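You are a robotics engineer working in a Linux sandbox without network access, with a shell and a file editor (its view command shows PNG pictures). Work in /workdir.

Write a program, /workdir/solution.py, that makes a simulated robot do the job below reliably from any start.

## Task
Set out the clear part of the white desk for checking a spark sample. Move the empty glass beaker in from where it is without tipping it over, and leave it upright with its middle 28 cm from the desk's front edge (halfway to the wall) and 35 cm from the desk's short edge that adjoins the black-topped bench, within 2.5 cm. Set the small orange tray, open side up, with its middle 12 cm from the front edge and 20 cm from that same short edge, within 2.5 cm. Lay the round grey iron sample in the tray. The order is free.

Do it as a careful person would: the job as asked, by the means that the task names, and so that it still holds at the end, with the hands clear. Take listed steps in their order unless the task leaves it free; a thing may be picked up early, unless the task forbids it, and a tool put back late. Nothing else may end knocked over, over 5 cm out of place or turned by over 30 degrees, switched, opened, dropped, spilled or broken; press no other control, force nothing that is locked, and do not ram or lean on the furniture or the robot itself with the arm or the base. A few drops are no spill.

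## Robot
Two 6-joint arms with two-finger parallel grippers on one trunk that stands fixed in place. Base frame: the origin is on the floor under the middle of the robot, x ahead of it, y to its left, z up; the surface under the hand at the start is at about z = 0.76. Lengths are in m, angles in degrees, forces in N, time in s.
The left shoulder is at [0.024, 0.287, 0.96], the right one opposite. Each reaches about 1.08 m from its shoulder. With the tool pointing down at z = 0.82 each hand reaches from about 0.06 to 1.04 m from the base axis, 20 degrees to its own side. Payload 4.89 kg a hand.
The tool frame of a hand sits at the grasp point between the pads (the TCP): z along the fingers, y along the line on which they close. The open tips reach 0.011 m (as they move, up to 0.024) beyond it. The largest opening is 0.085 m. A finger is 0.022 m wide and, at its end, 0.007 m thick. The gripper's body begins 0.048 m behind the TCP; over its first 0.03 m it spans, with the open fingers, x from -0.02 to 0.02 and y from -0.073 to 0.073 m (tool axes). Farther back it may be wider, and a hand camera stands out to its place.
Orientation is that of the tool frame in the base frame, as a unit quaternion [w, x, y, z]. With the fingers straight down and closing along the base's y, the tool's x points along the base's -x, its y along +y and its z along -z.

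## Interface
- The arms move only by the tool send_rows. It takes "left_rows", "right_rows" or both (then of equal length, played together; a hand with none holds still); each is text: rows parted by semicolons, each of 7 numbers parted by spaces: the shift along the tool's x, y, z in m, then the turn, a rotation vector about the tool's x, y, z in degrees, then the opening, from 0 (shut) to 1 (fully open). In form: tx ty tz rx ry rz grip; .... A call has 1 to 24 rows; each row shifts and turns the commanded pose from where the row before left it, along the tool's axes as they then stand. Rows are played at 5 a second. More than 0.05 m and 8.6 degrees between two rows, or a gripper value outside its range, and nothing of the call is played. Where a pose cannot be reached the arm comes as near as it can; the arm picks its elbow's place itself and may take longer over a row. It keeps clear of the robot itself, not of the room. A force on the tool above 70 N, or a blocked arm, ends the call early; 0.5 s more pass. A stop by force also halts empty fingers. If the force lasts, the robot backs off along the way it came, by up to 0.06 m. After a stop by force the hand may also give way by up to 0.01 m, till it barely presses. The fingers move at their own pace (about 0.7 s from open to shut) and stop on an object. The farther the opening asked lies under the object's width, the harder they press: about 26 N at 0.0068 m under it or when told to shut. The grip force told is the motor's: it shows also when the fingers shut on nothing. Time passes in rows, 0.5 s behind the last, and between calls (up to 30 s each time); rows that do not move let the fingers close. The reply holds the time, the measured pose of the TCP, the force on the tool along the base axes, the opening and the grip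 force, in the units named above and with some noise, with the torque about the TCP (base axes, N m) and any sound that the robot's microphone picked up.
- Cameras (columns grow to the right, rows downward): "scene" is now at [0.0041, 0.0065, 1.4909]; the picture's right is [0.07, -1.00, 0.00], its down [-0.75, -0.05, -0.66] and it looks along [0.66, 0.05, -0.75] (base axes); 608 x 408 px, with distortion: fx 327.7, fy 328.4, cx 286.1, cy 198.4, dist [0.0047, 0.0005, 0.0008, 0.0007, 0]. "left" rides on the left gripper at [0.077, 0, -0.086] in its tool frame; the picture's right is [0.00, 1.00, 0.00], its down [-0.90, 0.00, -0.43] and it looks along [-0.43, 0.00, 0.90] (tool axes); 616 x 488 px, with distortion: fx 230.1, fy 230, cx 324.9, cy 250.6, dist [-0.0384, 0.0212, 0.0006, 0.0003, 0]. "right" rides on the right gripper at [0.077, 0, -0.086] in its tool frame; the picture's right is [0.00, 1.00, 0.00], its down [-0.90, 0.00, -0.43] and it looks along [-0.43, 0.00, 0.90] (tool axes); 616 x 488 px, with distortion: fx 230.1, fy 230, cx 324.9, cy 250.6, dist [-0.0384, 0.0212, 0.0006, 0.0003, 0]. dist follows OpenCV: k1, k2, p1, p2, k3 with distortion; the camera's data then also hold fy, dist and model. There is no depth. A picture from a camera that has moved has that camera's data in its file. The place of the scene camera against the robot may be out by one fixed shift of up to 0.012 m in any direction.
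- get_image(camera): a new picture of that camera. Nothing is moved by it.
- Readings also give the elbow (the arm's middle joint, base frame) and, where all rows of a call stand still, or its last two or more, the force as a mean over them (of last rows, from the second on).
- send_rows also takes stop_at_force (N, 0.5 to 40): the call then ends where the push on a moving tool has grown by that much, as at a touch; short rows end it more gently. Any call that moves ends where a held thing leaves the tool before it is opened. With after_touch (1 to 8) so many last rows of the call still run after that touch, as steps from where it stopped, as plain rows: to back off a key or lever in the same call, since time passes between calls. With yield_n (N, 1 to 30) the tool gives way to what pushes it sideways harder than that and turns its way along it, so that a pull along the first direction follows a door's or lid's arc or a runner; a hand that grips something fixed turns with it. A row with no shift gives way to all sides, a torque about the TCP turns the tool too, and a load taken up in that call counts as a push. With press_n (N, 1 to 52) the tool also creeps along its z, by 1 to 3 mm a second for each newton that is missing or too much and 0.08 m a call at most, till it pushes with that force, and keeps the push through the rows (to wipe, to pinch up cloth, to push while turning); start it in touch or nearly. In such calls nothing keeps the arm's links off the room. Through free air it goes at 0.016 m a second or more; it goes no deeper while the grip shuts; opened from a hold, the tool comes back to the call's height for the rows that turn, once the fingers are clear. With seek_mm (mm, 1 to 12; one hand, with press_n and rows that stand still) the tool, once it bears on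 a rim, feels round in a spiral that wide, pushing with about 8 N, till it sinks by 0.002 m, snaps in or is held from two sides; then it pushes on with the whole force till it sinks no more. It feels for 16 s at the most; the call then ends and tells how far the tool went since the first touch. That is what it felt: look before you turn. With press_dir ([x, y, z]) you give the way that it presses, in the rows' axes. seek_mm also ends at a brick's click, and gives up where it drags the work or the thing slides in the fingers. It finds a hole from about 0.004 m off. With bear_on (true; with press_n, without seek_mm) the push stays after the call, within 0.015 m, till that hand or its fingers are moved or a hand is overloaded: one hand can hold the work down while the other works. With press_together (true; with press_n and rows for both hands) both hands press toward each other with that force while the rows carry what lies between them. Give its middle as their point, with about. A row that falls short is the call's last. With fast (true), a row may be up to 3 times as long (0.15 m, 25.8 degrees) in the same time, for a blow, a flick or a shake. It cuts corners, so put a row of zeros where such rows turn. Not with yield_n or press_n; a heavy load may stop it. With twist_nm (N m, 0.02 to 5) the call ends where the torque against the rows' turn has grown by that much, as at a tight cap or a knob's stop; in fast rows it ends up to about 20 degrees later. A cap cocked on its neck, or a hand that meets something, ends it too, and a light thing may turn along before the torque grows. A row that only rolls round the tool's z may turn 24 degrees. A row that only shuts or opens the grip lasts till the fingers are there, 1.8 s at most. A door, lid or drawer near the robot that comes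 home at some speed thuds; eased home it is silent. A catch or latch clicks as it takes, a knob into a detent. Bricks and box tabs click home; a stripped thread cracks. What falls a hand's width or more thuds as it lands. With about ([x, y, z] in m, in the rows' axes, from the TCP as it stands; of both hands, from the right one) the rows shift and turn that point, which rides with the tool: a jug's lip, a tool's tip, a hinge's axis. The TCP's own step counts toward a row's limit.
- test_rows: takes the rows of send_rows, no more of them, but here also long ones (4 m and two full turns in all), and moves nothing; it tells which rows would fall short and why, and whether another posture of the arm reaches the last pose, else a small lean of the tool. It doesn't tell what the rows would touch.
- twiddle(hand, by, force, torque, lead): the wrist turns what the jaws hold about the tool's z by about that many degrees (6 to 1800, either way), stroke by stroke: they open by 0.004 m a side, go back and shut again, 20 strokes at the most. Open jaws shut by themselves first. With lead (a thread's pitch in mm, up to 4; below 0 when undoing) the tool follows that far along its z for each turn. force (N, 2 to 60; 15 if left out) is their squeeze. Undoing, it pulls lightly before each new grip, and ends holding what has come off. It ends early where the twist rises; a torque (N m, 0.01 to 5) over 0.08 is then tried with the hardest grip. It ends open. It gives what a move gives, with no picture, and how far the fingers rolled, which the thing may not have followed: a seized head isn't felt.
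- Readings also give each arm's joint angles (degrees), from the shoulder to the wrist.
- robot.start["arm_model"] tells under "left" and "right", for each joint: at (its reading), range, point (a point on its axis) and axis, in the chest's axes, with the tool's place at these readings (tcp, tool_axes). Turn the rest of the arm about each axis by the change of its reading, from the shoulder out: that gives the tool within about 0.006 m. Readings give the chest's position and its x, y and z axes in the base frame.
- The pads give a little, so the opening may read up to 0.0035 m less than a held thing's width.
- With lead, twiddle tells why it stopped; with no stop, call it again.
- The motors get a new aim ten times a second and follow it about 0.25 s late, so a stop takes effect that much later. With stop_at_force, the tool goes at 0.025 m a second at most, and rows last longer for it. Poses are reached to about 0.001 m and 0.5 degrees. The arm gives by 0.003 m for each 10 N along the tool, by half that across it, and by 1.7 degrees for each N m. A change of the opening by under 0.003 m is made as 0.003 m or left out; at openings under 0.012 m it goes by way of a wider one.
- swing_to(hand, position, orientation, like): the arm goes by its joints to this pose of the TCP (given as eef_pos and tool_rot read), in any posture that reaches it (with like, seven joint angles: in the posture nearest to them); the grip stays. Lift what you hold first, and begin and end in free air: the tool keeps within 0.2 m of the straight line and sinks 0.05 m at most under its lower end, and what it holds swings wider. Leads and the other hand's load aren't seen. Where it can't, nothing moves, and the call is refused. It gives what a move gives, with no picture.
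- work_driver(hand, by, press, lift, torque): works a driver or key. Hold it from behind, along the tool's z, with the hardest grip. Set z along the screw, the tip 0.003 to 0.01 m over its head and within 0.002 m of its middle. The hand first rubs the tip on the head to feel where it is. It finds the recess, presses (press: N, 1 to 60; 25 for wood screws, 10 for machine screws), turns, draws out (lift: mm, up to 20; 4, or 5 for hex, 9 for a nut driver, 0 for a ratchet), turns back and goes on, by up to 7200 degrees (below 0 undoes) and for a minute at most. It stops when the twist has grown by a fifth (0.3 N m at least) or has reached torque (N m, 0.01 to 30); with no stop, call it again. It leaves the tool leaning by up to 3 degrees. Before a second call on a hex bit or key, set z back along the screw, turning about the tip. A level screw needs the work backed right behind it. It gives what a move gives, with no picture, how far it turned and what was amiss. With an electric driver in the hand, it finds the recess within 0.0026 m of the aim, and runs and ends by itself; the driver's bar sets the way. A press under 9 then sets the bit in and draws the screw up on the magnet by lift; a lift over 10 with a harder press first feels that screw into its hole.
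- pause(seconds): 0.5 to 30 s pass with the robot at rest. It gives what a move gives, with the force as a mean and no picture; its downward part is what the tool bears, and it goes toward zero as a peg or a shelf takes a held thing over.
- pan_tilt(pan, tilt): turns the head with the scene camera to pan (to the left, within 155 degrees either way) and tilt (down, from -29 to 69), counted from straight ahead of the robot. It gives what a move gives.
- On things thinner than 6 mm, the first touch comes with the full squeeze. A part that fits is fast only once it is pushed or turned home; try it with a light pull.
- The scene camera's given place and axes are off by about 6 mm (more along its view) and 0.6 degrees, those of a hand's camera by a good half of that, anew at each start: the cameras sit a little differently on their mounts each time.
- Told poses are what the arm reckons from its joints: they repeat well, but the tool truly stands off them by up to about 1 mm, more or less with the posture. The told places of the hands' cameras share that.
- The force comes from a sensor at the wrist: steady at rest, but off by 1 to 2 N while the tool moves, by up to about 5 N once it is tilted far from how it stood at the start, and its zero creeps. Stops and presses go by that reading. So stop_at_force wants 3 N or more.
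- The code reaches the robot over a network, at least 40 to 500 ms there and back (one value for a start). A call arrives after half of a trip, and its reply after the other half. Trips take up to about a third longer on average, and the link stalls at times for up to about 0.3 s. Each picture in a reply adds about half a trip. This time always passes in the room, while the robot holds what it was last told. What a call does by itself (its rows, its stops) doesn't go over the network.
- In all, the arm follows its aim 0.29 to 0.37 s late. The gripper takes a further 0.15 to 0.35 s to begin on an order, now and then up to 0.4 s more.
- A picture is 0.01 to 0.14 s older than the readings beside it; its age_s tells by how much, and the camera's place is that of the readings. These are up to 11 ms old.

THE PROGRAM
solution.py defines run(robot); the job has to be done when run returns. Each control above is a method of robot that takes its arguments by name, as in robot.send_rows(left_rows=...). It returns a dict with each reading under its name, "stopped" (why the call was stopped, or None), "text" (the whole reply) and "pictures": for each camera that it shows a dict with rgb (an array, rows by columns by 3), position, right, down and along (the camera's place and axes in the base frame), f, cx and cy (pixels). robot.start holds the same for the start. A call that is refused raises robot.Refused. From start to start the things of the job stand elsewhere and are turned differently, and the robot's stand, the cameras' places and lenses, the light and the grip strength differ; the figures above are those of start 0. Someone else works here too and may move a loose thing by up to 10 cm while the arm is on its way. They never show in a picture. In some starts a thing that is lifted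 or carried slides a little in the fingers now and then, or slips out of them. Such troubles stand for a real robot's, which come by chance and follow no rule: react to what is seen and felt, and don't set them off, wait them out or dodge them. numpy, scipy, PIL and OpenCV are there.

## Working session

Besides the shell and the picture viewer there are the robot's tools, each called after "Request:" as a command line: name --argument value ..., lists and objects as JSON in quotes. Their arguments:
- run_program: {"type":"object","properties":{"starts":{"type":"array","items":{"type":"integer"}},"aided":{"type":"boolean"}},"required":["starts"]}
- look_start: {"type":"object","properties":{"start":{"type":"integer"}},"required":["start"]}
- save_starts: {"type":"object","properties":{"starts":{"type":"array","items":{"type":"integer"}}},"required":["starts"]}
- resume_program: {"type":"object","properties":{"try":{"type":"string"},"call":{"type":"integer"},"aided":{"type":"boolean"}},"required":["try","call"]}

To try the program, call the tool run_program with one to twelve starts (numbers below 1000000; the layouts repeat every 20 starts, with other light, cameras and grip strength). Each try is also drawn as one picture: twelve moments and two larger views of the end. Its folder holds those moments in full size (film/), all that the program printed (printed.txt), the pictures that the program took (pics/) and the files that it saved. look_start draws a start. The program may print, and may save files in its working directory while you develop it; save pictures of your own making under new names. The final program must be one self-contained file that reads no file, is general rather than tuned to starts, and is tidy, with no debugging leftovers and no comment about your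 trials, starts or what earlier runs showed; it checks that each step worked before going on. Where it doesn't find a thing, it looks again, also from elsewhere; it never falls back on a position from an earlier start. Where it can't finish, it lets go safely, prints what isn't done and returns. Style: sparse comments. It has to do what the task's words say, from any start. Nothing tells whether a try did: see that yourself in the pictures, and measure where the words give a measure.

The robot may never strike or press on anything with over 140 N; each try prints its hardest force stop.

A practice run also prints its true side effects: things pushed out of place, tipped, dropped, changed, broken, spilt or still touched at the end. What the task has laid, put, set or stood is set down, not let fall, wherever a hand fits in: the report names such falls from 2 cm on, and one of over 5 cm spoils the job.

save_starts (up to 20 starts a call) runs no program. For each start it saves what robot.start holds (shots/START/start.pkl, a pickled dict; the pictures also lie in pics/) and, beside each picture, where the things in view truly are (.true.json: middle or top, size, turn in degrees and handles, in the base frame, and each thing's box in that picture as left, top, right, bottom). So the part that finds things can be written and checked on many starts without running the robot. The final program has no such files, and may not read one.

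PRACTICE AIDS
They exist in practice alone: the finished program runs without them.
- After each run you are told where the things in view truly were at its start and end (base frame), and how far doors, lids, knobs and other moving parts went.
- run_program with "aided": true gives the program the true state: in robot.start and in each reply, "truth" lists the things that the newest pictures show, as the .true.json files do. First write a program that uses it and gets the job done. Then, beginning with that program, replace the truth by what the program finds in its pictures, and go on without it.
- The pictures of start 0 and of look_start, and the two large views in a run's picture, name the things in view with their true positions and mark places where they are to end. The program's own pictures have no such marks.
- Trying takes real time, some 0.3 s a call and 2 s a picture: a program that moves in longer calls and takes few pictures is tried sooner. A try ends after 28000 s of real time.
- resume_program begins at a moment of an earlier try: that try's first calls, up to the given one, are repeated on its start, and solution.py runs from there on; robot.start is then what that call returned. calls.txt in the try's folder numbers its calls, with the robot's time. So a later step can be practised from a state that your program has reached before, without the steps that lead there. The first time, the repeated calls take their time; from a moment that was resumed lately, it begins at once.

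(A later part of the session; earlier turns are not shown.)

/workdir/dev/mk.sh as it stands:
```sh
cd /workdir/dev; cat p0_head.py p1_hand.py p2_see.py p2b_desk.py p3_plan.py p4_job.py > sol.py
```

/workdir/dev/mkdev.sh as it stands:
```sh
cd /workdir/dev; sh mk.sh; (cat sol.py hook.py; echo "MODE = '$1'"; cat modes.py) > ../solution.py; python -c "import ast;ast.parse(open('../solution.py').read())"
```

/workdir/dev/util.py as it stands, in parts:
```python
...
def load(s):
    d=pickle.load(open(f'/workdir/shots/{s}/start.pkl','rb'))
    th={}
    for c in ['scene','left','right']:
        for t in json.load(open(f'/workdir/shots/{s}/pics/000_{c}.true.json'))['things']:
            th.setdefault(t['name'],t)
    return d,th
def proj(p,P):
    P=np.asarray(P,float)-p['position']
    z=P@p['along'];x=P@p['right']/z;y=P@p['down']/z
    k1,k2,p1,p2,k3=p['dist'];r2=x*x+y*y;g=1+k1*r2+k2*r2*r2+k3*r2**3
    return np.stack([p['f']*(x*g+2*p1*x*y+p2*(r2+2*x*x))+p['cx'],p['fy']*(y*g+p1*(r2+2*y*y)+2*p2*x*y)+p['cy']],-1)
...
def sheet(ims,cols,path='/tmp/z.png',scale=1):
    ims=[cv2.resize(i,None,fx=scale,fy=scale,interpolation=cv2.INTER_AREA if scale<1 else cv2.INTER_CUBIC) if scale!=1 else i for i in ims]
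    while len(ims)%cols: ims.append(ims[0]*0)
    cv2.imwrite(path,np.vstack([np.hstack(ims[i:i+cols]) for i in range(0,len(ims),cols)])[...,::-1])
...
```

Request:
run_program --starts '[120,121,122,123,124,125,126,127,128,129]'

```text
start 120: the program ran to its end; ended at 142 s after 68 calls; force stops 0; side effects: none; picture: runs/024_start120/film.png
truly, at the start (base frame, m): lab beaker middle [0.559, -0.265, 0.807], turned -169.0 degrees; spectrometer desk top top [0.72, -0.01, 0.76], turned -90.0 degrees; small sample tray middle [0.866, -0.041, 0.772], turned -90.0 degrees; spark sample middle [0.649, -0.155, 0.769], turned -151.0 degrees; keyboard middle [0.66, -0.59, 0.773], turned -87.0 degrees; bench cloth middle [0.513, 0.568, 0.901], its own corners [[0.4, 0.657, 0.901], [0.421, 0.461, 0.901], [0.619, 0.482, 0.901], [0.597, 0.678, 0.901]], 100% lying open; flat monitor middle [0.91, -0.65, 0.92], turned -93.0 degrees
truly, at the end (base frame, m): lab beaker middle [0.763, 0.0, 0.807], turned -165.0 degrees; spectrometer desk top top [0.72, -0.01, 0.76], turned -90.0 degrees; small sample tray middle [0.609, 0.149, 0.772], turned -91.0 degrees; spark sample middle [0.611, 0.149, 0.773], turned -153.0 degrees; bench cloth middle [0.513, 0.568, 0.901], its own corners [[0.4, 0.657, 0.901], [0.421, 0.461, 0.901], [0.619, 0.482, 0.901], [0.597, 0.678, 0.901]], 100% lying open
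Done: beaker and tray stand at their places and the sample lies in the tray.

start 121: the program ran to its end; ended at 165 s after 71 calls; force stops 0; side effects: none; picture: runs/024_start121/film.png
truly, at the start (base frame, m): lab beaker middle [0.566, -0.256, 0.807], turned 15.0 degrees; spectrometer desk top top [0.72, -0.01, 0.76], turned -90.0 degrees; small sample tray middle [0.816, -0.131, 0.772], turned -90.0 degrees; spark sample middle [0.53, -0.17, 0.769], turned -176.0 degrees; keyboard middle [0.66, -0.59, 0.773], turned -87.0 degrees; flat monitor middle [0.91, -0.65, 0.92], turned -93.0 degrees
truly, at the end (base frame, m): lab beaker middle [0.768, 0.0, 0.807], turned 15.0 degrees; spectrometer desk top top [0.72, -0.01, 0.76], turned -90.0 degrees; small sample tray middle [0.61, 0.149, 0.772], turned -90.0 degrees; spark sample middle [0.611, 0.148, 0.773], turned -170.0 degrees; bench cloth middle [0.513, 0.568, 0.901], its own corners [[0.4, 0.657, 0.901], [0.422, 0.461, 0.901], [0.619, 0.482, 0.901], [0.597, 0.678, 0.901]], 100% lying open
Trying again: the sample is not seen under the hand.
Done: beaker and tray stand at their places and the sample lies in the tray.

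start 122: the program ran to its end; ended at 134 s after 66 calls; force stops 0; side effects: none; picture: runs/024_start122/film.png
truly, at the start (base frame, m): lab beaker middle [0.604, -0.313, 0.807], turned -10.0 degrees; spectrometer desk top top [0.77, -0.06, 0.76], turned -90.0 degrees; small sample tray middle [0.862, -0.276, 0.772], turned -90.0 degrees; spark sample middle [0.696, -0.188, 0.769], turned 141.0 degrees; keyboard middle [0.71, -0.64, 0.773], turned -87.0 degrees; flat monitor middle [0.96, -0.7, 0.92], turned -93.0 degrees; bench cloth middle [0.563, 0.518, 0.901], its own corners [[0.45, 0.607, 0.901], [0.471, 0.411, 0.901], [0.669, 0.432, 0.901], [0.647, 0.628, 0.901]], 100% lying open
truly, at the end (base frame, m): lab beaker middle [0.819, -0.05, 0.807], turned -11.0 degrees; spectrometer desk top top [0.77, -0.06, 0.76], turned -90.0 degrees; small sample tray middle [0.662, 0.102, 0.772], turned -90.0 degrees; spark sample middle [0.663, 0.102, 0.773], turned 141.0 degrees; bench cloth middle [0.563, 0.518, 0.901], its own corners [[0.45, 0.607, 0.901], [0.471, 0.411, 0.901], [0.669, 0.432, 0.901], [0.647, 0.628, 0.901]], 100% lying open
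truly, parts that move: focus knob turns from 0 (shut) to 270 (open) degrees: 0 at the start, 0 to 0 on the way, 0 at the end
Done: beaker and tray stand at their places and the sample lies in the tray.

start 123: the program ran to its end; ended at 135 s after 65 calls; force stops 0; side effects: none; picture: runs/024_start123/film.png
truly, at the start (base frame, m): lab beaker middle [0.723, -0.185, 0.807], turned 137.0 degrees; spectrometer desk top top [0.72, -0.01, 0.76], turned -90.0 degrees; small sample tray middle [0.831, -0.19, 0.772], turned -90.0 degrees; spark sample middle [0.605, -0.173, 0.769], turned 176.0 degrees; keyboard middle [0.66, -0.59, 0.773], turned -87.0 degrees; bench cloth middle [0.513, 0.568, 0.901], its own corners [[0.4, 0.657, 0.901], [0.421, 0.461, 0.901], [0.619, 0.482, 0.901], [0.597, 0.678, 0.901]], 100% lying open
truly, at the end (base frame, m): lab beaker middle [0.77, -0.004, 0.807], turned 136.0 degrees; spectrometer desk top top [0.72, -0.01, 0.76], turned -90.0 degrees; small sample tray middle [0.608, 0.148, 0.772], turned -90.0 degrees; spark sample middle [0.61, 0.149, 0.773], turned 176.0 degrees; bench cloth middle [0.513, 0.568, 0.901], its own corners [[0.4, 0.657, 0.901], [0.421, 0.461, 0.901], [0.619, 0.482, 0.901], [0.597, 0.678, 0.901]], 100% lying open; metallurgical microscope power switch middle [0.485, 0.75, 0.941], turned to -0.0 degrees (shut 0.0, open 24.0); metallurgical microscope photo button middle [0.484, 0.798, 0.946], slid to -0.0 (shut 0.0, open 0.004)
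truly, parts that move: focus knob turns from 0 (shut) to 270 (open) degrees: 0 at the start, 0 to 0 on the way, 0 at the end; metallurgical microscope power switch turns from 0 (shut) to 24 (open) degrees: -0 at the start, -0 to -0 on the way, -0 at the end; metallurgical microscope photo button slides from 0 (shut) to 4 (open) mm: -0 at the start, -0 to -0 on the way, -0 at the end
Done: beaker and tray stand at their places and the sample lies in the tray.

start 124: the program ran to its end; ended at 117 s after 63 calls; force stops 0; side effects: none; picture: runs/024_start124/film.png
truly, at the start (base frame, m): lab beaker middle [0.673, -0.081, 0.807], turned -153.0 degrees; spectrometer desk top top [0.72, -0.01, 0.76], turned -90.0 degrees; small sample tray middle [0.804, -0.197, 0.772], turned -90.0 degrees; spark sample middle [0.531, -0.101, 0.769], turned -106.0 degrees; keyboard middle [0.66, -0.59, 0.773], turned -87.0 degrees; flat monitor middle [0.91, -0.65, 0.92], turned -93.0 degrees; bench cloth middle [0.513, 0.568, 0.901], its own corners [[0.4, 0.657, 0.901], [0.421, 0.461, 0.901], [0.619, 0.482, 0.901], [0.597, 0.678, 0.901]], 100% lying open
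truly, at the end (base frame, m): lab beaker middle [0.771, -0.002, 0.807], turned -154.0 degrees; spectrometer desk top top [0.72, -0.01, 0.76], turned -90.0 degrees; small sample tray middle [0.611, 0.148, 0.772], turned -90.0 degrees; spark sample middle [0.612, 0.147, 0.773], turned -106.0 degrees; bench cloth middle [0.513, 0.568, 0.901], its own corners [[0.4, 0.657, 0.901], [0.421, 0.461, 0.901], [0.619, 0.482, 0.901], [0.597, 0.678, 0.901]], 100% lying open; metallurgical microscope power switch middle [0.485, 0.75, 0.941], turned to -0.0 degrees (shut 0.0, open 24.0); metallurgical microscope photo button middle [0.484, 0.798, 0.946], slid to -0.0 (shut 0.0, open 0.004)
truly, parts that move: metallurgical microscope power switch turns from 0 (shut) to 24 (open) degrees: -0 at the start, -0 to -0 on the way, -0 at the end; metallurgical microscope photo button slides from 0 (shut) to 4 (open) mm: -0 at the start, -0 to -0 on the way, -0 at the end
Done: beaker and tray stand at their places and the sample lies in the tray.

start 125: the program ran to its end; ended at 149 s after 72 calls; force stops 0; side effects: none; picture: runs/024_start125/film.png
truly, at the start (base frame, m): lab beaker middle [0.693, -0.257, 0.807], turned 97.0 degrees; spectrometer desk top top [0.72, -0.01, 0.76], turned -90.0 degrees; small sample tray middle [0.881, -0.009, 0.772], turned -90.0 degrees; spark sample middle [0.649, -0.153, 0.769], turned 100.0 degrees; keyboard middle [0.66, -0.59, 0.773], turned -87.0 degrees; bench cloth middle [0.513, 0.568, 0.901], its own corners [[0.4, 0.657, 0.901], [0.422, 0.461, 0.901], [0.619, 0.482, 0.901], [0.597, 0.678, 0.901]], 100% lying open; flat monitor middle [0.91, -0.65, 0.92], turned -93.0 degrees
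truly, at the end (base frame, m): lab beaker middle [0.771, -0.001, 0.807], turned 104.0 degrees; spectrometer desk top top [0.72, -0.01, 0.76], turned -90.0 degrees; small sample tray middle [0.609, 0.148, 0.772], turned -90.0 degrees; spark sample middle [0.611, 0.148, 0.773], turned 100.0 degrees; bench cloth middle [0.513, 0.568, 0.901], its own corners [[0.4, 0.657, 0.901], [0.422, 0.461, 0.901], [0.619, 0.482, 0.901], [0.597, 0.678, 0.901]], 100% lying open; metallurgical microscope photo button middle [0.485, 0.798, 0.946], slid to -0.0 (shut 0.0, open 0.004)
truly, parts that move: focus knob turns from 0 (shut) to 270 (open) degrees: 0 at the start, 0 to 0 on the way, 0 at the end; metallurgical microscope photo button slides from 0 (shut) to 4 (open) mm: -0 at the start, -0 to -0 on the way, -0 at the end
Trying again: the tray is not where it was.
Trying again: the arm fell short of its pose.
Done: beaker and tray stand at their places and the sample lies in the tray.

start 126: the program ran to its end; ended at 214 s after 107 calls; force stops 0; side effects: none; picture: runs/024_start126/film.png
truly, at the start (base frame, m): lab beaker middle [0.689, -0.28, 0.807], turned 51.0 degrees; spectrometer desk top top [0.77, -0.06, 0.76], turned -90.0 degrees; small sample tray middle [0.908, -0.192, 0.772], turned -90.0 degrees; spark sample middle [0.722, -0.074, 0.769], turned -27.0 degrees; bench cloth middle [0.563, 0.518, 0.901], its own corners [[0.45, 0.607, 0.901], [0.472, 0.411, 0.901], [0.669, 0.432, 0.901], [0.647, 0.628, 0.901]], 100% lying open; keyboard middle [0.71, -0.64, 0.773], turned -87.0 degrees
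truly, at the end (base frame, m): lab beaker middle [0.822, -0.052, 0.807], turned 51.0 degrees; spectrometer desk top top [0.77, -0.06, 0.76], turned -90.0 degrees; small sample tray middle [0.662, 0.1, 0.772], turned -90.0 degrees; spark sample middle [0.664, 0.101, 0.773], turned 10.0 degrees; bench cloth middle [0.563, 0.518, 0.901], its own corners [[0.45, 0.607, 0.901], [0.472, 0.411, 0.901], [0.669, 0.432, 0.901], [0.647, 0.628, 0.901]], 100% lying open; metallurgical microscope power switch middle [0.535, 0.7, 0.941], turned to -0.0 degrees (shut 0.0, open 24.0); microscope lamp knob middle [0.529, 0.81, 0.94], turned to 0.0 degrees (shut 0.0, open 120.0)
truly, parts that move: metallurgical microscope power switch turns from 0 (shut) to 24 (open) degrees: -0 at the start, -0 to -0 on the way, -0 at the end; focus knob turns from 0 (shut) to 270 (open) degrees: 0 at the start, 0 to 0 on the way, 0 at the end; metallurgical microscope photo button slides from 0 (shut) to 4 (open) mm: -0 at the start, -0 to -0 on the way, -0 at the end; microscope lamp knob turns from 0 (shut) to 120 (open) degrees: 0 at the start, 0 to 0 on the way, 0 at the end
Trying again: the tray is not where it was.
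Trying again: stopped in row 8 (right hand): the held thing left the tool; the commanded pose is now the measured one.
Trying again: stopped in row 4 (right hand): the held thing left the tool; the commanded pose is now the measured one.
Done: beaker and tray stand at their places and the sample lies in the tray.

start 127: the program ran to its end; ended at 143 s after 67 calls; force stops 0; side effects: none; picture: runs/024_start127/film.png
truly, at the start (base frame, m): lab beaker middle [0.746, -0.214, 0.807], turned -106.0 degrees; spectrometer desk top top [0.67, -0.06, 0.76], turned -90.0 degrees; small sample tray middle [0.848, -0.252, 0.772], turned -90.0 degrees; spark sample middle [0.54, -0.167, 0.769], turned -59.0 degrees; bench cloth middle [0.463, 0.518, 0.901], its own corners [[0.35, 0.607, 0.901], [0.371, 0.411, 0.901], [0.569, 0.432, 0.901], [0.547, 0.628, 0.901]], 100% lying open; keyboard middle [0.61, -0.64, 0.773], turned -87.0 degrees
truly, at the end (base frame, m): lab beaker middle [0.72, -0.049, 0.807], turned -107.0 degrees; spectrometer desk top top [0.67, -0.06, 0.76], turned -90.0 degrees; small sample tray middle [0.559, 0.103, 0.772], turned -90.0 degrees; spark sample middle [0.561, 0.104, 0.773], turned -59.0 degrees; bench cloth middle [0.463, 0.518, 0.901], its own corners [[0.35, 0.607, 0.901], [0.371, 0.411, 0.901], [0.569, 0.432, 0.901], [0.547, 0.628, 0.901]], 100% lying open; focus knob middle [0.51, 0.66, 0.948], turned to 0.0 degrees (shut 0.0, open 270.0); metallurgical microscope power switch middle [0.435, 0.7, 0.941], turned to -0.0 degrees (shut 0.0, open 24.0); metallurgical microscope photo button middle [0.434, 0.748, 0.946], slid to -0.0 (shut 0.0, open 0.004)
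truly, parts that move: focus knob turns from 0 (shut) to 270 (open) degrees: 0 at the start, 0 to 0 on the way, 0 at the end; metallurgical microscope power switch turns from 0 (shut) to 24 (open) degrees: -0 at the start, -0 to -0 on the way, -0 at the end; metallurgical microscope photo button slides from 0 (shut) to 4 (open) mm: -0 at the start, -0 to -0 on the way, -0 at the end; dishes drawer slides from 0 (shut) to 440 (open) mm: 0 at the start, 0 to 0 on the way, 0 at the end; objective turret turns from 0 (shut) to 120 (open) degrees: 0 at the start, 0 to 0 on the way, 0 at the end
Done: beaker and tray stand at their places and the sample lies in the tray.

start 128: the program ran to its end; ended at 141 s after 64 calls; force stops 0; side effects: none; picture: runs/024_start128/film.png
truly, at the start (base frame, m): lab beaker middle [0.56, -0.27, 0.807], turned 50.0 degrees; spectrometer desk top top [0.72, -0.01, 0.76], turned -90.0 degrees; small sample tray middle [0.908, -0.135, 0.772], turned -90.0 degrees; spark sample middle [0.585, -0.101, 0.769], turned -96.0 degrees; keyboard middle [0.66, -0.59, 0.773], turned -87.0 degrees; bench cloth middle [0.513, 0.568, 0.901], its own corners [[0.4, 0.657, 0.901], [0.422, 0.461, 0.901], [0.619, 0.482, 0.901], [0.597, 0.678, 0.901]], 100% lying open; flat monitor middle [0.91, -0.65, 0.92], turned -93.0 degrees
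truly, at the end (base frame, m): lab beaker middle [0.769, -0.008, 0.807], turned 51.0 degrees; spectrometer desk top top [0.72, -0.01, 0.76], turned -90.0 degrees; small sample tray middle [0.612, 0.144, 0.772], turned -90.0 degrees; spark sample middle [0.613, 0.144, 0.773], turned -97.0 degrees; bench cloth middle [0.513, 0.568, 0.901], its own corners [[0.4, 0.657, 0.901], [0.422, 0.461, 0.901], [0.619, 0.482, 0.901], [0.597, 0.678, 0.901]], 100% lying open
Done: beaker and tray stand at their places and the sample lies in the tray.

start 129: the program ran to its end; ended at 174 s after 77 calls; force stops 0; side effects: none; picture: runs/024_start129/film.png
truly, at the start (base frame, m): lab beaker middle [0.573, -0.266, 0.807], turned -154.0 degrees; spectrometer desk top top [0.67, -0.01, 0.76], turned -90.0 degrees; small sample tray middle [0.844, -0.175, 0.772], turned -90.0 degrees; spark sample middle [0.511, -0.103, 0.769], turned 11.0 degrees; keyboard middle [0.61, -0.59, 0.773], turned -87.0 degrees; flat monitor middle [0.86, -0.65, 0.92], turned -93.0 degrees
truly, at the end (base frame, m): lab beaker middle [0.72, -0.002, 0.807], turned -154.0 degrees; spectrometer desk top top [0.67, -0.01, 0.76], turned -90.0 degrees; small sample tray middle [0.56, 0.147, 0.772], turned -90.0 degrees; spark sample middle [0.562, 0.146, 0.773], turned 25.0 degrees; bench cloth middle [0.463, 0.568, 0.901], its own corners [[0.35, 0.657, 0.901], [0.371, 0.461, 0.901], [0.569, 0.482, 0.901], [0.547, 0.678, 0.901]], 100% lying open; focus knob middle [0.51, 0.71, 0.948], turned to 0.0 degrees (shut 0.0, open 270.0); metallurgical microscope power switch middle [0.435, 0.75, 0.941], turned to -0.0 degrees (shut 0.0, open 24.0); metallurgical microscope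 photo button middle [0.434, 0.798, 0.946], slid to -0.0 (shut 0.0, open 0.004); microscope lamp knob middle [0.429, 0.86, 0.94], turned to 0.0 degrees (shut 0.0, open 120.0)
truly, parts that move: focus knob turns from 0 (shut) to 270 (open) degrees: 0 at the start, 0 to 0 on the way, 0 at the end; dishes drawer slides from 0 (shut) to 440 (open) mm: 0 at the start, 0 to 0 on the way, 0 at the end; metallurgical microscope power switch turns from 0 (shut) to 24 (open) degrees: -0 at the start, -0 to -0 on the way, -0 at the end; metallurgical microscope photo button slides from 0 (shut) to 4 (open) mm: -0 at the start, -0 to -0 on the way, -0 at the end; microscope lamp knob turns from 0 (shut) to 120 (open) degrees: 0 at the start, 0 to 0 on the way, 0 at the end
Trying again: the tray is not where it was.
Trying again: the sample is not seen under the hand.
Done: beaker and tray stand at their places and the sample lies in the tray.
```

```bash
cd /workdir; cat dev/pv.py; for s in 121 125 129; do echo == $s; cut -c1-150 runs/024_start$s/calls.txt | head -4; ls runs/024_start$s/pics | grep png | tr '\n' ' '; echo; done; sed -n 1,45p runs/024_start125/calls.txt | cut -c1-170
```

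```text
from util import *
import sys
ims=[]
for a in sys.argv[1:]:
    d,ns=a.split(':')
    calls=[int(l.split()[0]) for l in open(f'../runs/{d}/calls.txt') if 'get_image' in l and l[0].isdigit()]
    fs=sorted(glob.glob(f'../runs/{d}/pics/*_right.png'))[1:]
    for n in ns.split(','):
        im=cv2.imread(fs[calls.index(int(n))])[...,::-1].copy();cv2.putText(im,f'{d} call {n}',(5,18),0,.55,(0,0,255),1);ims.append(im)
sheet(ims,3,scale=.75)
== 121
1 3.5 s send_rows
2 5.2 s send_rows
3 6.5 s send_rows
4 9.8 s send_rows
000_left.png 000_right.png 000_scene.png 006_right.png 009_right.png 011_right.png 014_right.png 017_right.png 019_right.png 023_right.png 030_right.png 037_right.png 040_right.png 042_right.png 046_right.png 054_right.png 060_right.png 063_right.png 065_right.png 070_right.png 073_right.png 075_right.png 079_right.png 084_right.png 093_right.png 
== 125
1 2.8 s send_rows
2 4.2 s send_rows
3 5.3 s send_rows
4 8.1 s send_rows
000_left.png 000_right.png 000_scene.png 006_right.png 008_right.png 011_right.png 013_right.png 016_right.png 018_right.png 023_right.png 027_right.png 029_right.png 033_right.png 039_right.png 046_right.png 048_right.png 051_right.png 055_right.png 061_right.png 068_right.png 070_right.png 072_right.png 076_right.png 083_right.png 091_right.png 
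== 129
1 3.0 s send_rows
2 4.7 s send_rows
3 5.9 s send_rows
4 10.4 s send_rows
000_left.png 000_right.png 000_scene.png 006_right.png 009_right.png 011_right.png 014_right.png 017_right.png 019_right.png 023_right.png 031_right.png 037_right.png 040_right.png 042_right.png 046_right.png 049_right.png 053_right.png 061_right.png 068_right.png 070_right.png 073_right.png 078_right.png 080_right.png 083_right.png 086_right.png 091_right.png 100_right.png 
1 2.8 s send_rows
2 4.2 s send_rows
3 5.3 s send_rows
4 8.1 s send_rows
5 8.2 s get_image
6 9.9 s send_rows
7 10.0 s get_image
8 11.9 s send_rows
9 12.0 s get_image
10 13.1 s send_rows
11 13.2 s get_image
12 22.1 s send_rows
13 22.2 s get_image
14 24.8 s send_rows
15 24.9 s get_image
16 31.1 s send_rows
17 32.5 s send_rows
18 36.1 s send_rows
19 36.2 s get_image
20 45.0 s send_rows
21 45.1 s get_image
22 47.8 s send_rows
23 48.0 s get_image
24 49.6 s send_rows
25 52.2 s send_rows
26 52.3 s get_image
27 54.9 s send_rows
28 56.3 s send_rows
29 61.9 s send_rows
30 64.9 s send_rows
31 65.0 s get_image
32 69.0 s send_rows
33 70.8 s send_rows
34 73.8 s send_rows
35 77.9 s send_rows
36 78.0 s get_image
37 82.3 s send_rows
38 82.4 s get_image
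39 84.0 s send_rows
40 84.1 s get_image
41 85.7 s send_rows
42 89.5 s send_rows
43 89.6 s get_image
44 92.0 s send_rows
45 93.5 s send_rows
```

View /workdir/runs/024_start126/film.png

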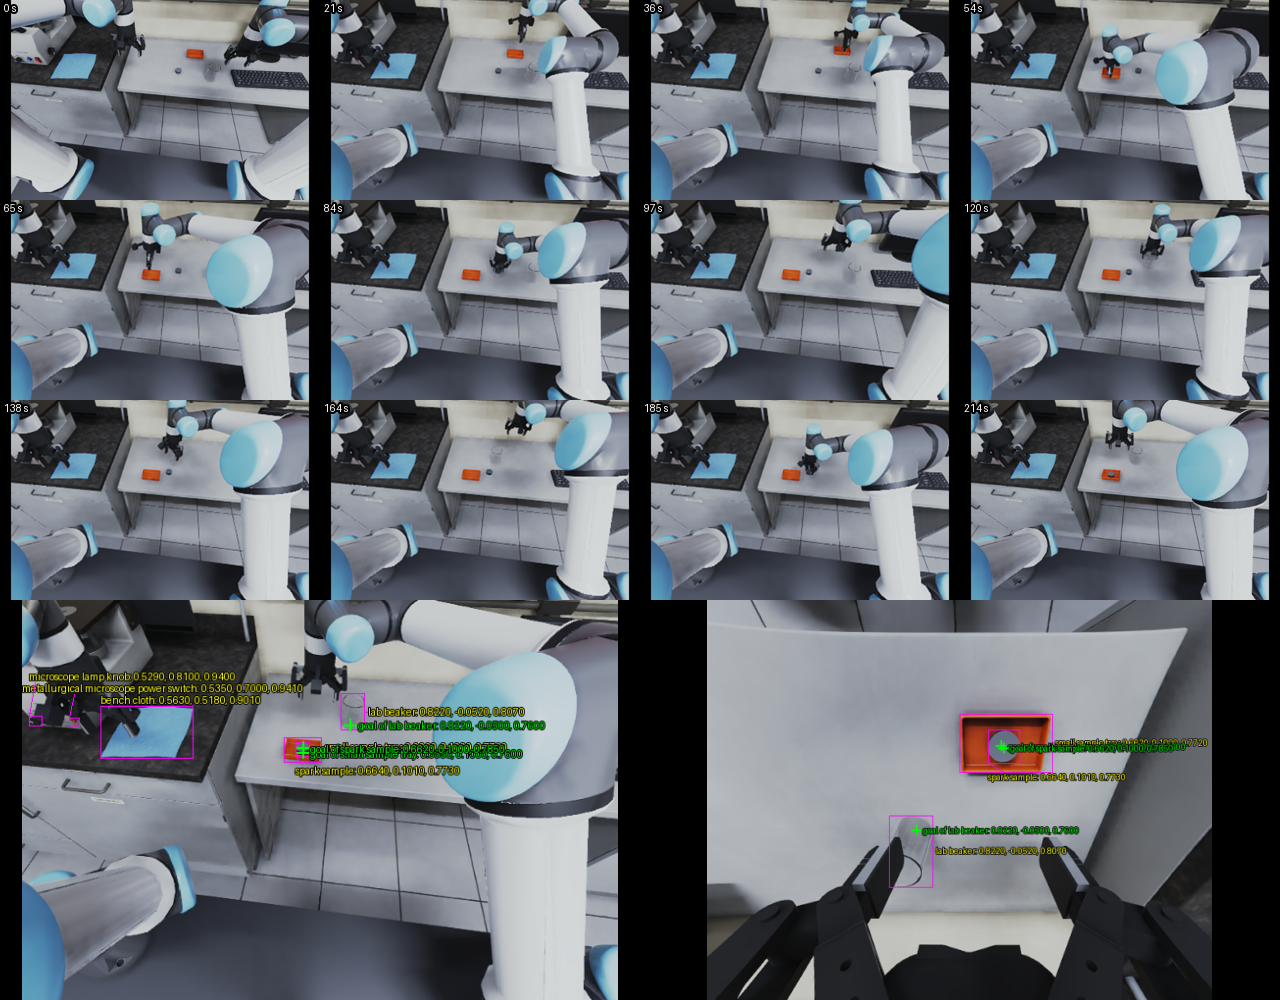

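```bash
cd /workdir/dev; python - <<'E'
from util import *
ims=[]
for d,ns in (('024_start121',('060','063','065')),('024_start129',('073','078','080')),('024_start125',('016','018','023'))):
    for n in ns:
        im=cv2.imread(f'../runs/{d}/pics/{n}_right.png')[...,::-1].copy();cv2.putText(im,f'{d} {n}',(5,18),0,.6,(0,0,255),1);ims.append(im)
        j=json.load(open(f'../runs/{d}/pics/{n}_right.json'));print(d,n,np.round(j['position'],3),np.round(j['along'],2))
sheet(ims,3,scale=.8)
E
cd ..; for s in 121 129; do echo == $s; awk '{printf "%s:%s%s ", $1,$2,substr($4,1,1)}' runs/024_start$s/calls.txt; echo; done
```

```text
024_start121 060 [ 0.549 -0.085  1.034] [ 0.61  0.01 -0.8 ]
024_start121 063 [ 0.453 -0.173  0.992] [ 0.43 -0.   -0.9 ]
024_start121 065 [ 0.453 -0.173  0.905] [ 0.43 -0.   -0.9 ]
024_start129 073 [ 0.433 -0.102  0.905] [ 0.43 -0.   -0.9 ]
024_start129 078 [ 0.494 -0.08   1.034] [ 0.61  0.   -0.79]
024_start129 080 [ 0.435 -0.082  0.991] [ 0.41 -0.11 -0.9 ]
024_start125 016 [0.879 0.047 1.004] [-0.01 -0.23 -0.97]
024_start125 018 [0.884 0.047 0.924] [ 0.   -0.23 -0.97]
024_start125 023 [ 0.549 -0.081  1.034] [ 0.61 -0.   -0.79]
== 121
1:3.5s 2:5.2s 3:6.5s 4:9.8s 5:10.2g 6:12.4s 7:12.8g 8:15.2s 9:15.6g 10:17.2s 11:17.6g 12:25.8s 13:26.2g 14:29.4s 15:29.8g 16:32.0s 17:35.1s 18:35.5g 19:38.5s 20:40.1s 21:46.0s 22:48.7s 23:49.2g 24:53.5s 25:55.5s 26:58.9s 27:63.1s 28:63.6g 29:68.5s 30:68.9g 31:71.0s 32:71.5g 33:73.7s 34:77.8s 35:78.2g 36:81.3s 37:83.2s 38:89.1s 39:94.8s 40:95.2g 41:99.6s 42:101.7s 43:104.2s 44:106.3s 45:106.7g 46:110.4s 47:110.8g 48:114.1s 49:114.5g 50:117.7s 51:120.0s 52:122.1s 53:122.6g 54:126.2s 55:126.6g 56:129.8s 57:130.3g 58:133.2s 59:135.8s 60:136.2g 61:139.1s 62:141.0s 63:147.1s 64:147.5g 65:149.3s 66:153.9s 67:156.1s 68:159.1s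 69:161.2s 70:163.7s 71:164.2g 
== 129
1:3.0s 2:4.7s 3:5.9s 4:10.4s 5:10.8g 6:12.5s 7:13.0g 8:16.1s 9:16.7g 10:18.1s 11:18.5g 12:24.8s 13:25.2g 14:27.2s 15:27.6g 16:29.6s 17:33.6s 18:34.0g 19:36.8s 20:38.6s 21:44.5s 22:49.5s 23:49.9g 24:54.1s 25:56.1s 26:58.5s 27:60.5s 28:61.0g 29:67.2s 30:67.7g 31:70.7s 32:71.1g 33:74.9s 34:76.6s 35:77.0g 36:80.1s 37:80.5g 38:82.9s 39:86.0s 40:86.4g 41:89.3s 42:91.0s 43:94.7s 44:101.4s 45:103.8s 46:104.2g 47:108.5s 48:110.4s 49:113.6s 50:117.8s 51:118.2g 52:121.5s 53:121.9g 54:125.0s 55:125.5g 56:128.4s 57:130.7s 58:132.3s 59:132.7g 60:136.2s 61:136.7g 62:139.8s 63:140.2g 64:143.3s 65:145.9s 66:146.2g 67:149.3s 68:151.1s 69:156.9s 70:157.3g 71:158.9s 72:163.5s 73:165.7s 74:168.8s 75:170.9s 76:173.4s 77:173.8g 
```

View /tmp/z.png

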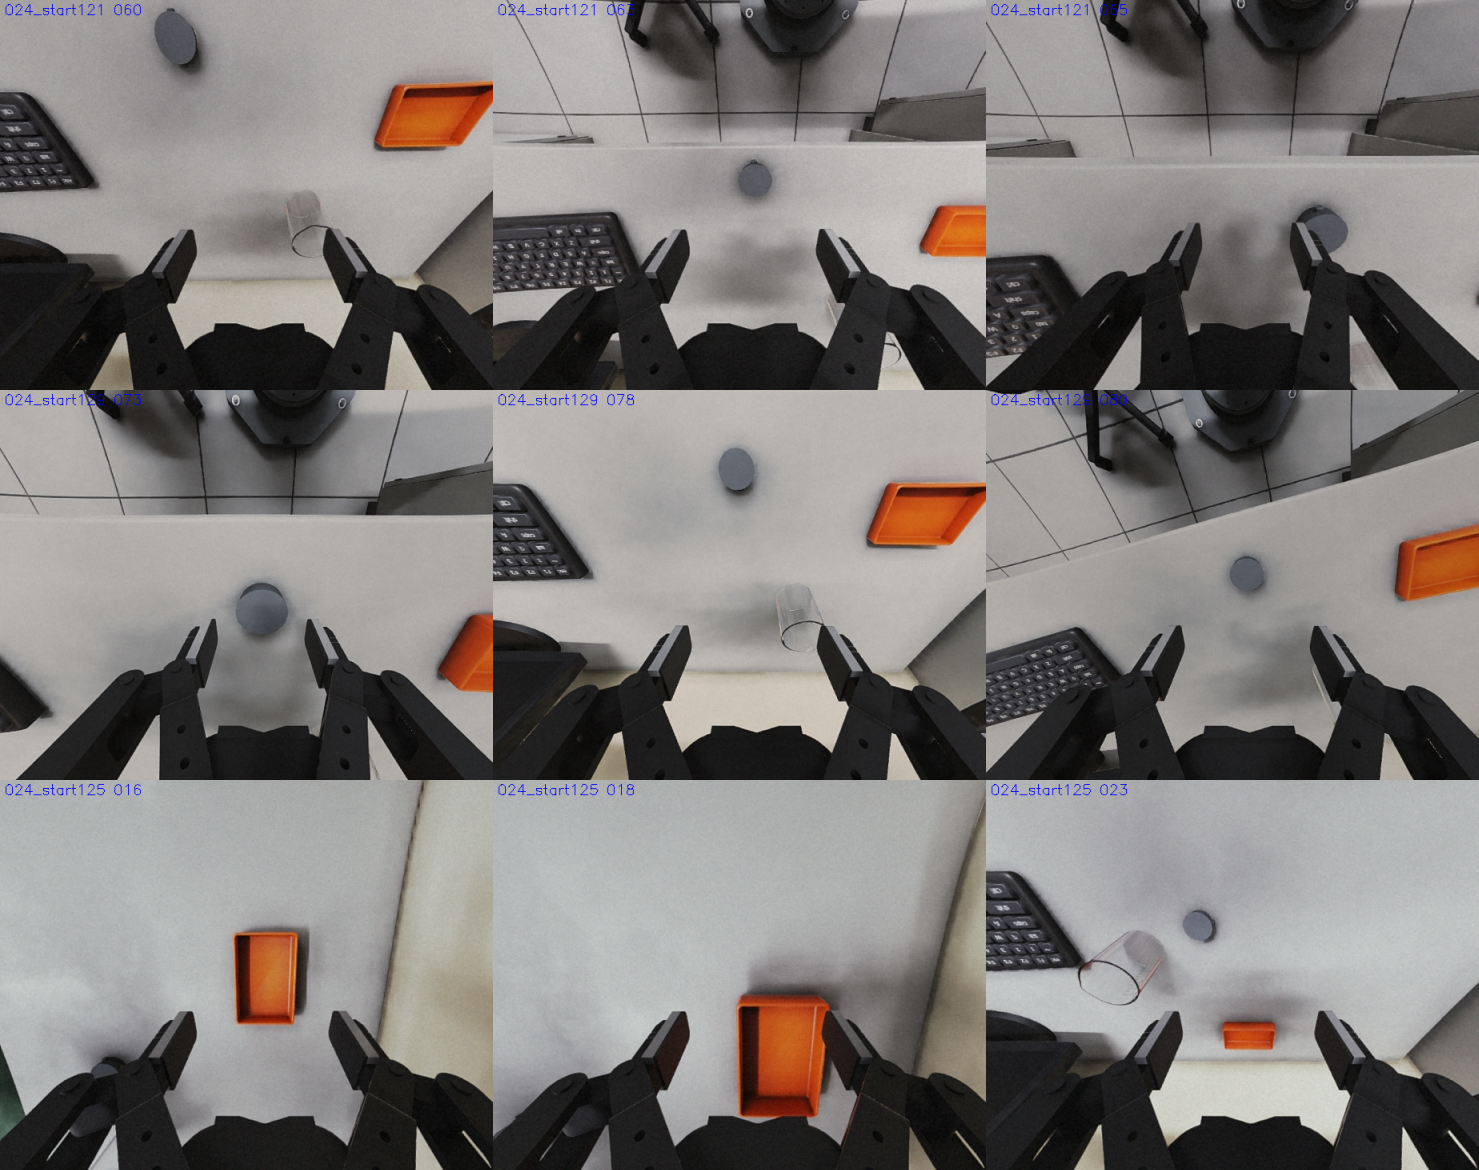

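```bash
cd /workdir/dev; cat ../runs/024_start129/pics/073_right.json | tr -d ' \n' | cut -c1-700; echo; sh mkdev.sh ''
```

```text
{"position":[0.433,-0.1019,0.9048],"right":[0.0062,1.0,-0.0005],"down":[0.9041,-0.0054,0.4274],"along":[0.4274,-0.0031,-0.9041],"f":230.1,"cx":324.9,"cy":250.6,"fy":230.0,"dist":[-0.0384,0.0212,0.0006,0.0003,0],"model":"radial","age_s":0.098}
```

Request:
run_program --starts '[125,129]' --aided true

```text
start 125: the program ran to its end; ended at 203 s after 100 calls; force stops 0; side effects: none; picture: runs/025_start125/film.png
truly, at the start (base frame, m): lab beaker middle [0.693, -0.257, 0.807], turned 97.0 degrees; spectrometer desk top top [0.72, -0.01, 0.76], turned -90.0 degrees; small sample tray middle [0.881, -0.009, 0.772], turned -90.0 degrees; spark sample middle [0.649, -0.153, 0.769], turned 100.0 degrees; keyboard middle [0.66, -0.59, 0.773], turned -87.0 degrees; bench cloth middle [0.513, 0.568, 0.901], its own corners [[0.4, 0.657, 0.901], [0.422, 0.461, 0.901], [0.619, 0.482, 0.901], [0.597, 0.678, 0.901]], 100% lying open; flat monitor middle [0.91, -0.65, 0.92], turned -93.0 degrees
truly, at the end (base frame, m): lab beaker middle [0.77, -0.001, 0.807], turned 97.0 degrees; spectrometer desk top top [0.72, -0.01, 0.76], turned -90.0 degrees; small sample tray middle [0.609, 0.149, 0.772], turned -90.0 degrees; spark sample middle [0.611, 0.149, 0.773], turned 100.0 degrees; bench cloth middle [0.513, 0.568, 0.901], its own corners [[0.4, 0.657, 0.901], [0.422, 0.461, 0.901], [0.619, 0.482, 0.901], [0.597, 0.678, 0.901]], 100% lying open; metallurgical microscope photo button middle [0.485, 0.798, 0.946], slid to -0.0 (shut 0.0, open 0.004)
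truly, parts that move: focus knob turns from 0 (shut) to 270 (open) degrees: 0 at the start, 0 to 0 on the way, 0 at the end; metallurgical microscope photo button slides from 0 (shut) to 4 (open) mm: -0 at the start, -0 to -0 on the way, -0 at the end
Trying again: the tray is not where it was.
Trying again: the arm fell short of its pose.
Trying again: stopped in row 6 (right hand): the held thing left the tool; the commanded pose is now the measu
Done: beaker and tray stand at their places and the sample lies in the tray.

start 129: the program ran to its end; ended at 164 s after 72 calls; force stops 0; side effects: none; picture: runs/025_start129/film.png
truly, at the start (base frame, m): lab beaker middle [0.573, -0.266, 0.807], turned -154.0 degrees; spectrometer desk top top [0.67, -0.01, 0.76], turned -90.0 degrees; small sample tray middle [0.844, -0.175, 0.772], turned -90.0 degrees; spark sample middle [0.511, -0.103, 0.769], turned 11.0 degrees; keyboard middle [0.61, -0.59, 0.773], turned -87.0 degrees; flat monitor middle [0.86, -0.65, 0.92], turned -93.0 degrees
truly, at the end (base frame, m): lab beaker middle [0.72, -0.003, 0.807], turned -154.0 degrees; spectrometer desk top top [0.67, -0.01, 0.76], turned -90.0 degrees; small sample tray middle [0.56, 0.148, 0.772], turned -91.0 degrees; spark sample middle [0.561, 0.148, 0.773], turned 25.0 degrees; bench cloth middle [0.463, 0.568, 0.901], its own corners [[0.35, 0.657, 0.901], [0.371, 0.461, 0.901], [0.569, 0.482, 0.901], [0.547, 0.678, 0.901]], 100% lying open; focus knob middle [0.51, 0.71, 0.948], turned to 0.0 degrees (shut 0.0, open 270.0); metallurgical microscope power switch middle [0.435, 0.75, 0.941], turned to -0.0 degrees (shut 0.0, open 24.0); metallurgical microscope photo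 button middle [0.434, 0.798, 0.946], slid to -0.0 (shut 0.0, open 0.004); microscope lamp knob middle [0.429, 0.86, 0.94], turned to 0.0 degrees (shut 0.0, open 120.0)
truly, parts that move: focus knob turns from 0 (shut) to 270 (open) degrees: 0 at the start, 0 to 0 on the way, 0 at the end; dishes drawer slides from 0 (shut) to 440 (open) mm: 0 at the start, 0 to 0 on the way, 0 at the end; metallurgical microscope power switch turns from 0 (shut) to 24 (open) degrees: -0 at the start, -0 to -0 on the way, -0 at the end; metallurgical microscope photo button slides from 0 (shut) to 4 (open) mm: -0 at the start, -0 to -0 on the way, -0 at the end; microscope lamp knob turns from 0 (shut) to 120 (open) degrees: 0 at the start, 0 to 0 on the way, 0 at the end
Trying again: the sample is not seen under the hand.
Done: beaker and tray stand at their places and the sample lies in the tray.
```

```bash
cd /workdir; grep -B9 -A3 'fell short' runs/025_start125/trace.txt | cut -c1-220; echo; grep -B8 -A2 'not seen' runs/025_start129/trace.txt | cut -c1-200; grep DESK runs/025_start129/trace.txt
```

```text
  #13 picture beaker [0.693, -0.257, 0.807] 97.0 0 tray [0.881, -0.009, 0.772] -90.0 0 sample [0.649, -0.153, 0.769] 100.0 0
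     seen tray [ 0.8824 -0.0081] 90
  #14 t=24.6 r 6  [0.8825, -0.0091, 0.8245] w 0.0852 0.1 [-0.2, 0.1, 0.5] 
  #15 picture beaker [0.693, -0.257, 0.807] 97.0 0 tray [0.91, -0.05, 0.772] -90.0 0 sample [0.649, -0.153, 0.769] 100.0 0
     seen tray [ 0.9106 -0.0513] 90
Trying again: the tray is not where it was.
MOVE tray from [ 0.911 -0.051] to [0.61  0.148] yaw 90->90 tilt 24 w 0.075 merit 0.0150 cpu 3.9
  #16 t=31.0 r 5  [0.883, -0.0091, 0.9042] w 0.0852 0.1 [-0.4, 0.1, 0.4] 
  #17 t=32.4 r 24  [0.8822, -0.0126, 0.9046] w 0.0852 0.0 [0.0, 0.0, 0.6] 
Trying again: the arm fell short of its pose.
  #18 t=36.0 r 14  [0.6406, -0.0825, 0.9653] w 0.0852 0.2 [-0.3, -0.3, 0.0] 
  #19 picture beaker [0.693, -0.257, 0.807] 97.0 0 tray [0.91, -0.05, 0.772] -90.0 0 sample [0.649, -0.153, 0.769] 100.0 0
     seen beaker [ 0.6926 -0.2552] 0 tray [ 0.9075 -0.05  ] 90 sample [ 0.648  -0.1535] 0

     seen beaker [ 0.7186 -0.0041] 0 tray [0.5619 0.1493] 89 sample [ 0.51   -0.1028] 0
MOVE sample from [ 0.51  -0.103] to [0.562 0.149] yaw 0->-1 tilt 0 w 0.042 merit 0.0076 cpu 0.7
  #47 t=111.5 r 3  [0.5103, -0.1027, 0.9049] w 0.0847 0.1 [0.0, 0.1, 0.4] 
  #48 picture beaker [0.72, -0.003, 0.807] -154.0 0 tray [0.56, 0.148, 0.772] -91.0 0 sample [0.511, -0.103, 0.769] 11.0 0
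     seen tray [0.5615 0.1486] 88 sample [ 0.5101 -0.1035] 0
  #49 t=115.3 r 6  [0.5098, -0.1025, 0.818] w 0.0619 0.2 [0.3, -0.2, 0.2] 
  #50 picture beaker [0.72, -0.003, 0.807] -154.0 0 tray [0.56, 0.148, 0.772] -91.0 0 sample [0.511, -0.103, 0.769] 11.0 0
     seen
Trying again: the sample is not seen under the hand.
  #51 t=118.7 r 5  [0.5094, -0.1032, 0.9045] w 0.0619 0.0 [0.1, 0.0, -0.1] 
  #52 t=120.9 r 3  [0.5095, -0.1031, 0.9045] w 0.0847 0.0 [0.2, 0.0, 0.0] 
DESK [0.4419 0.349 ] -0.55 0.706 mount [ 2.2 -0.9  0.7]
```

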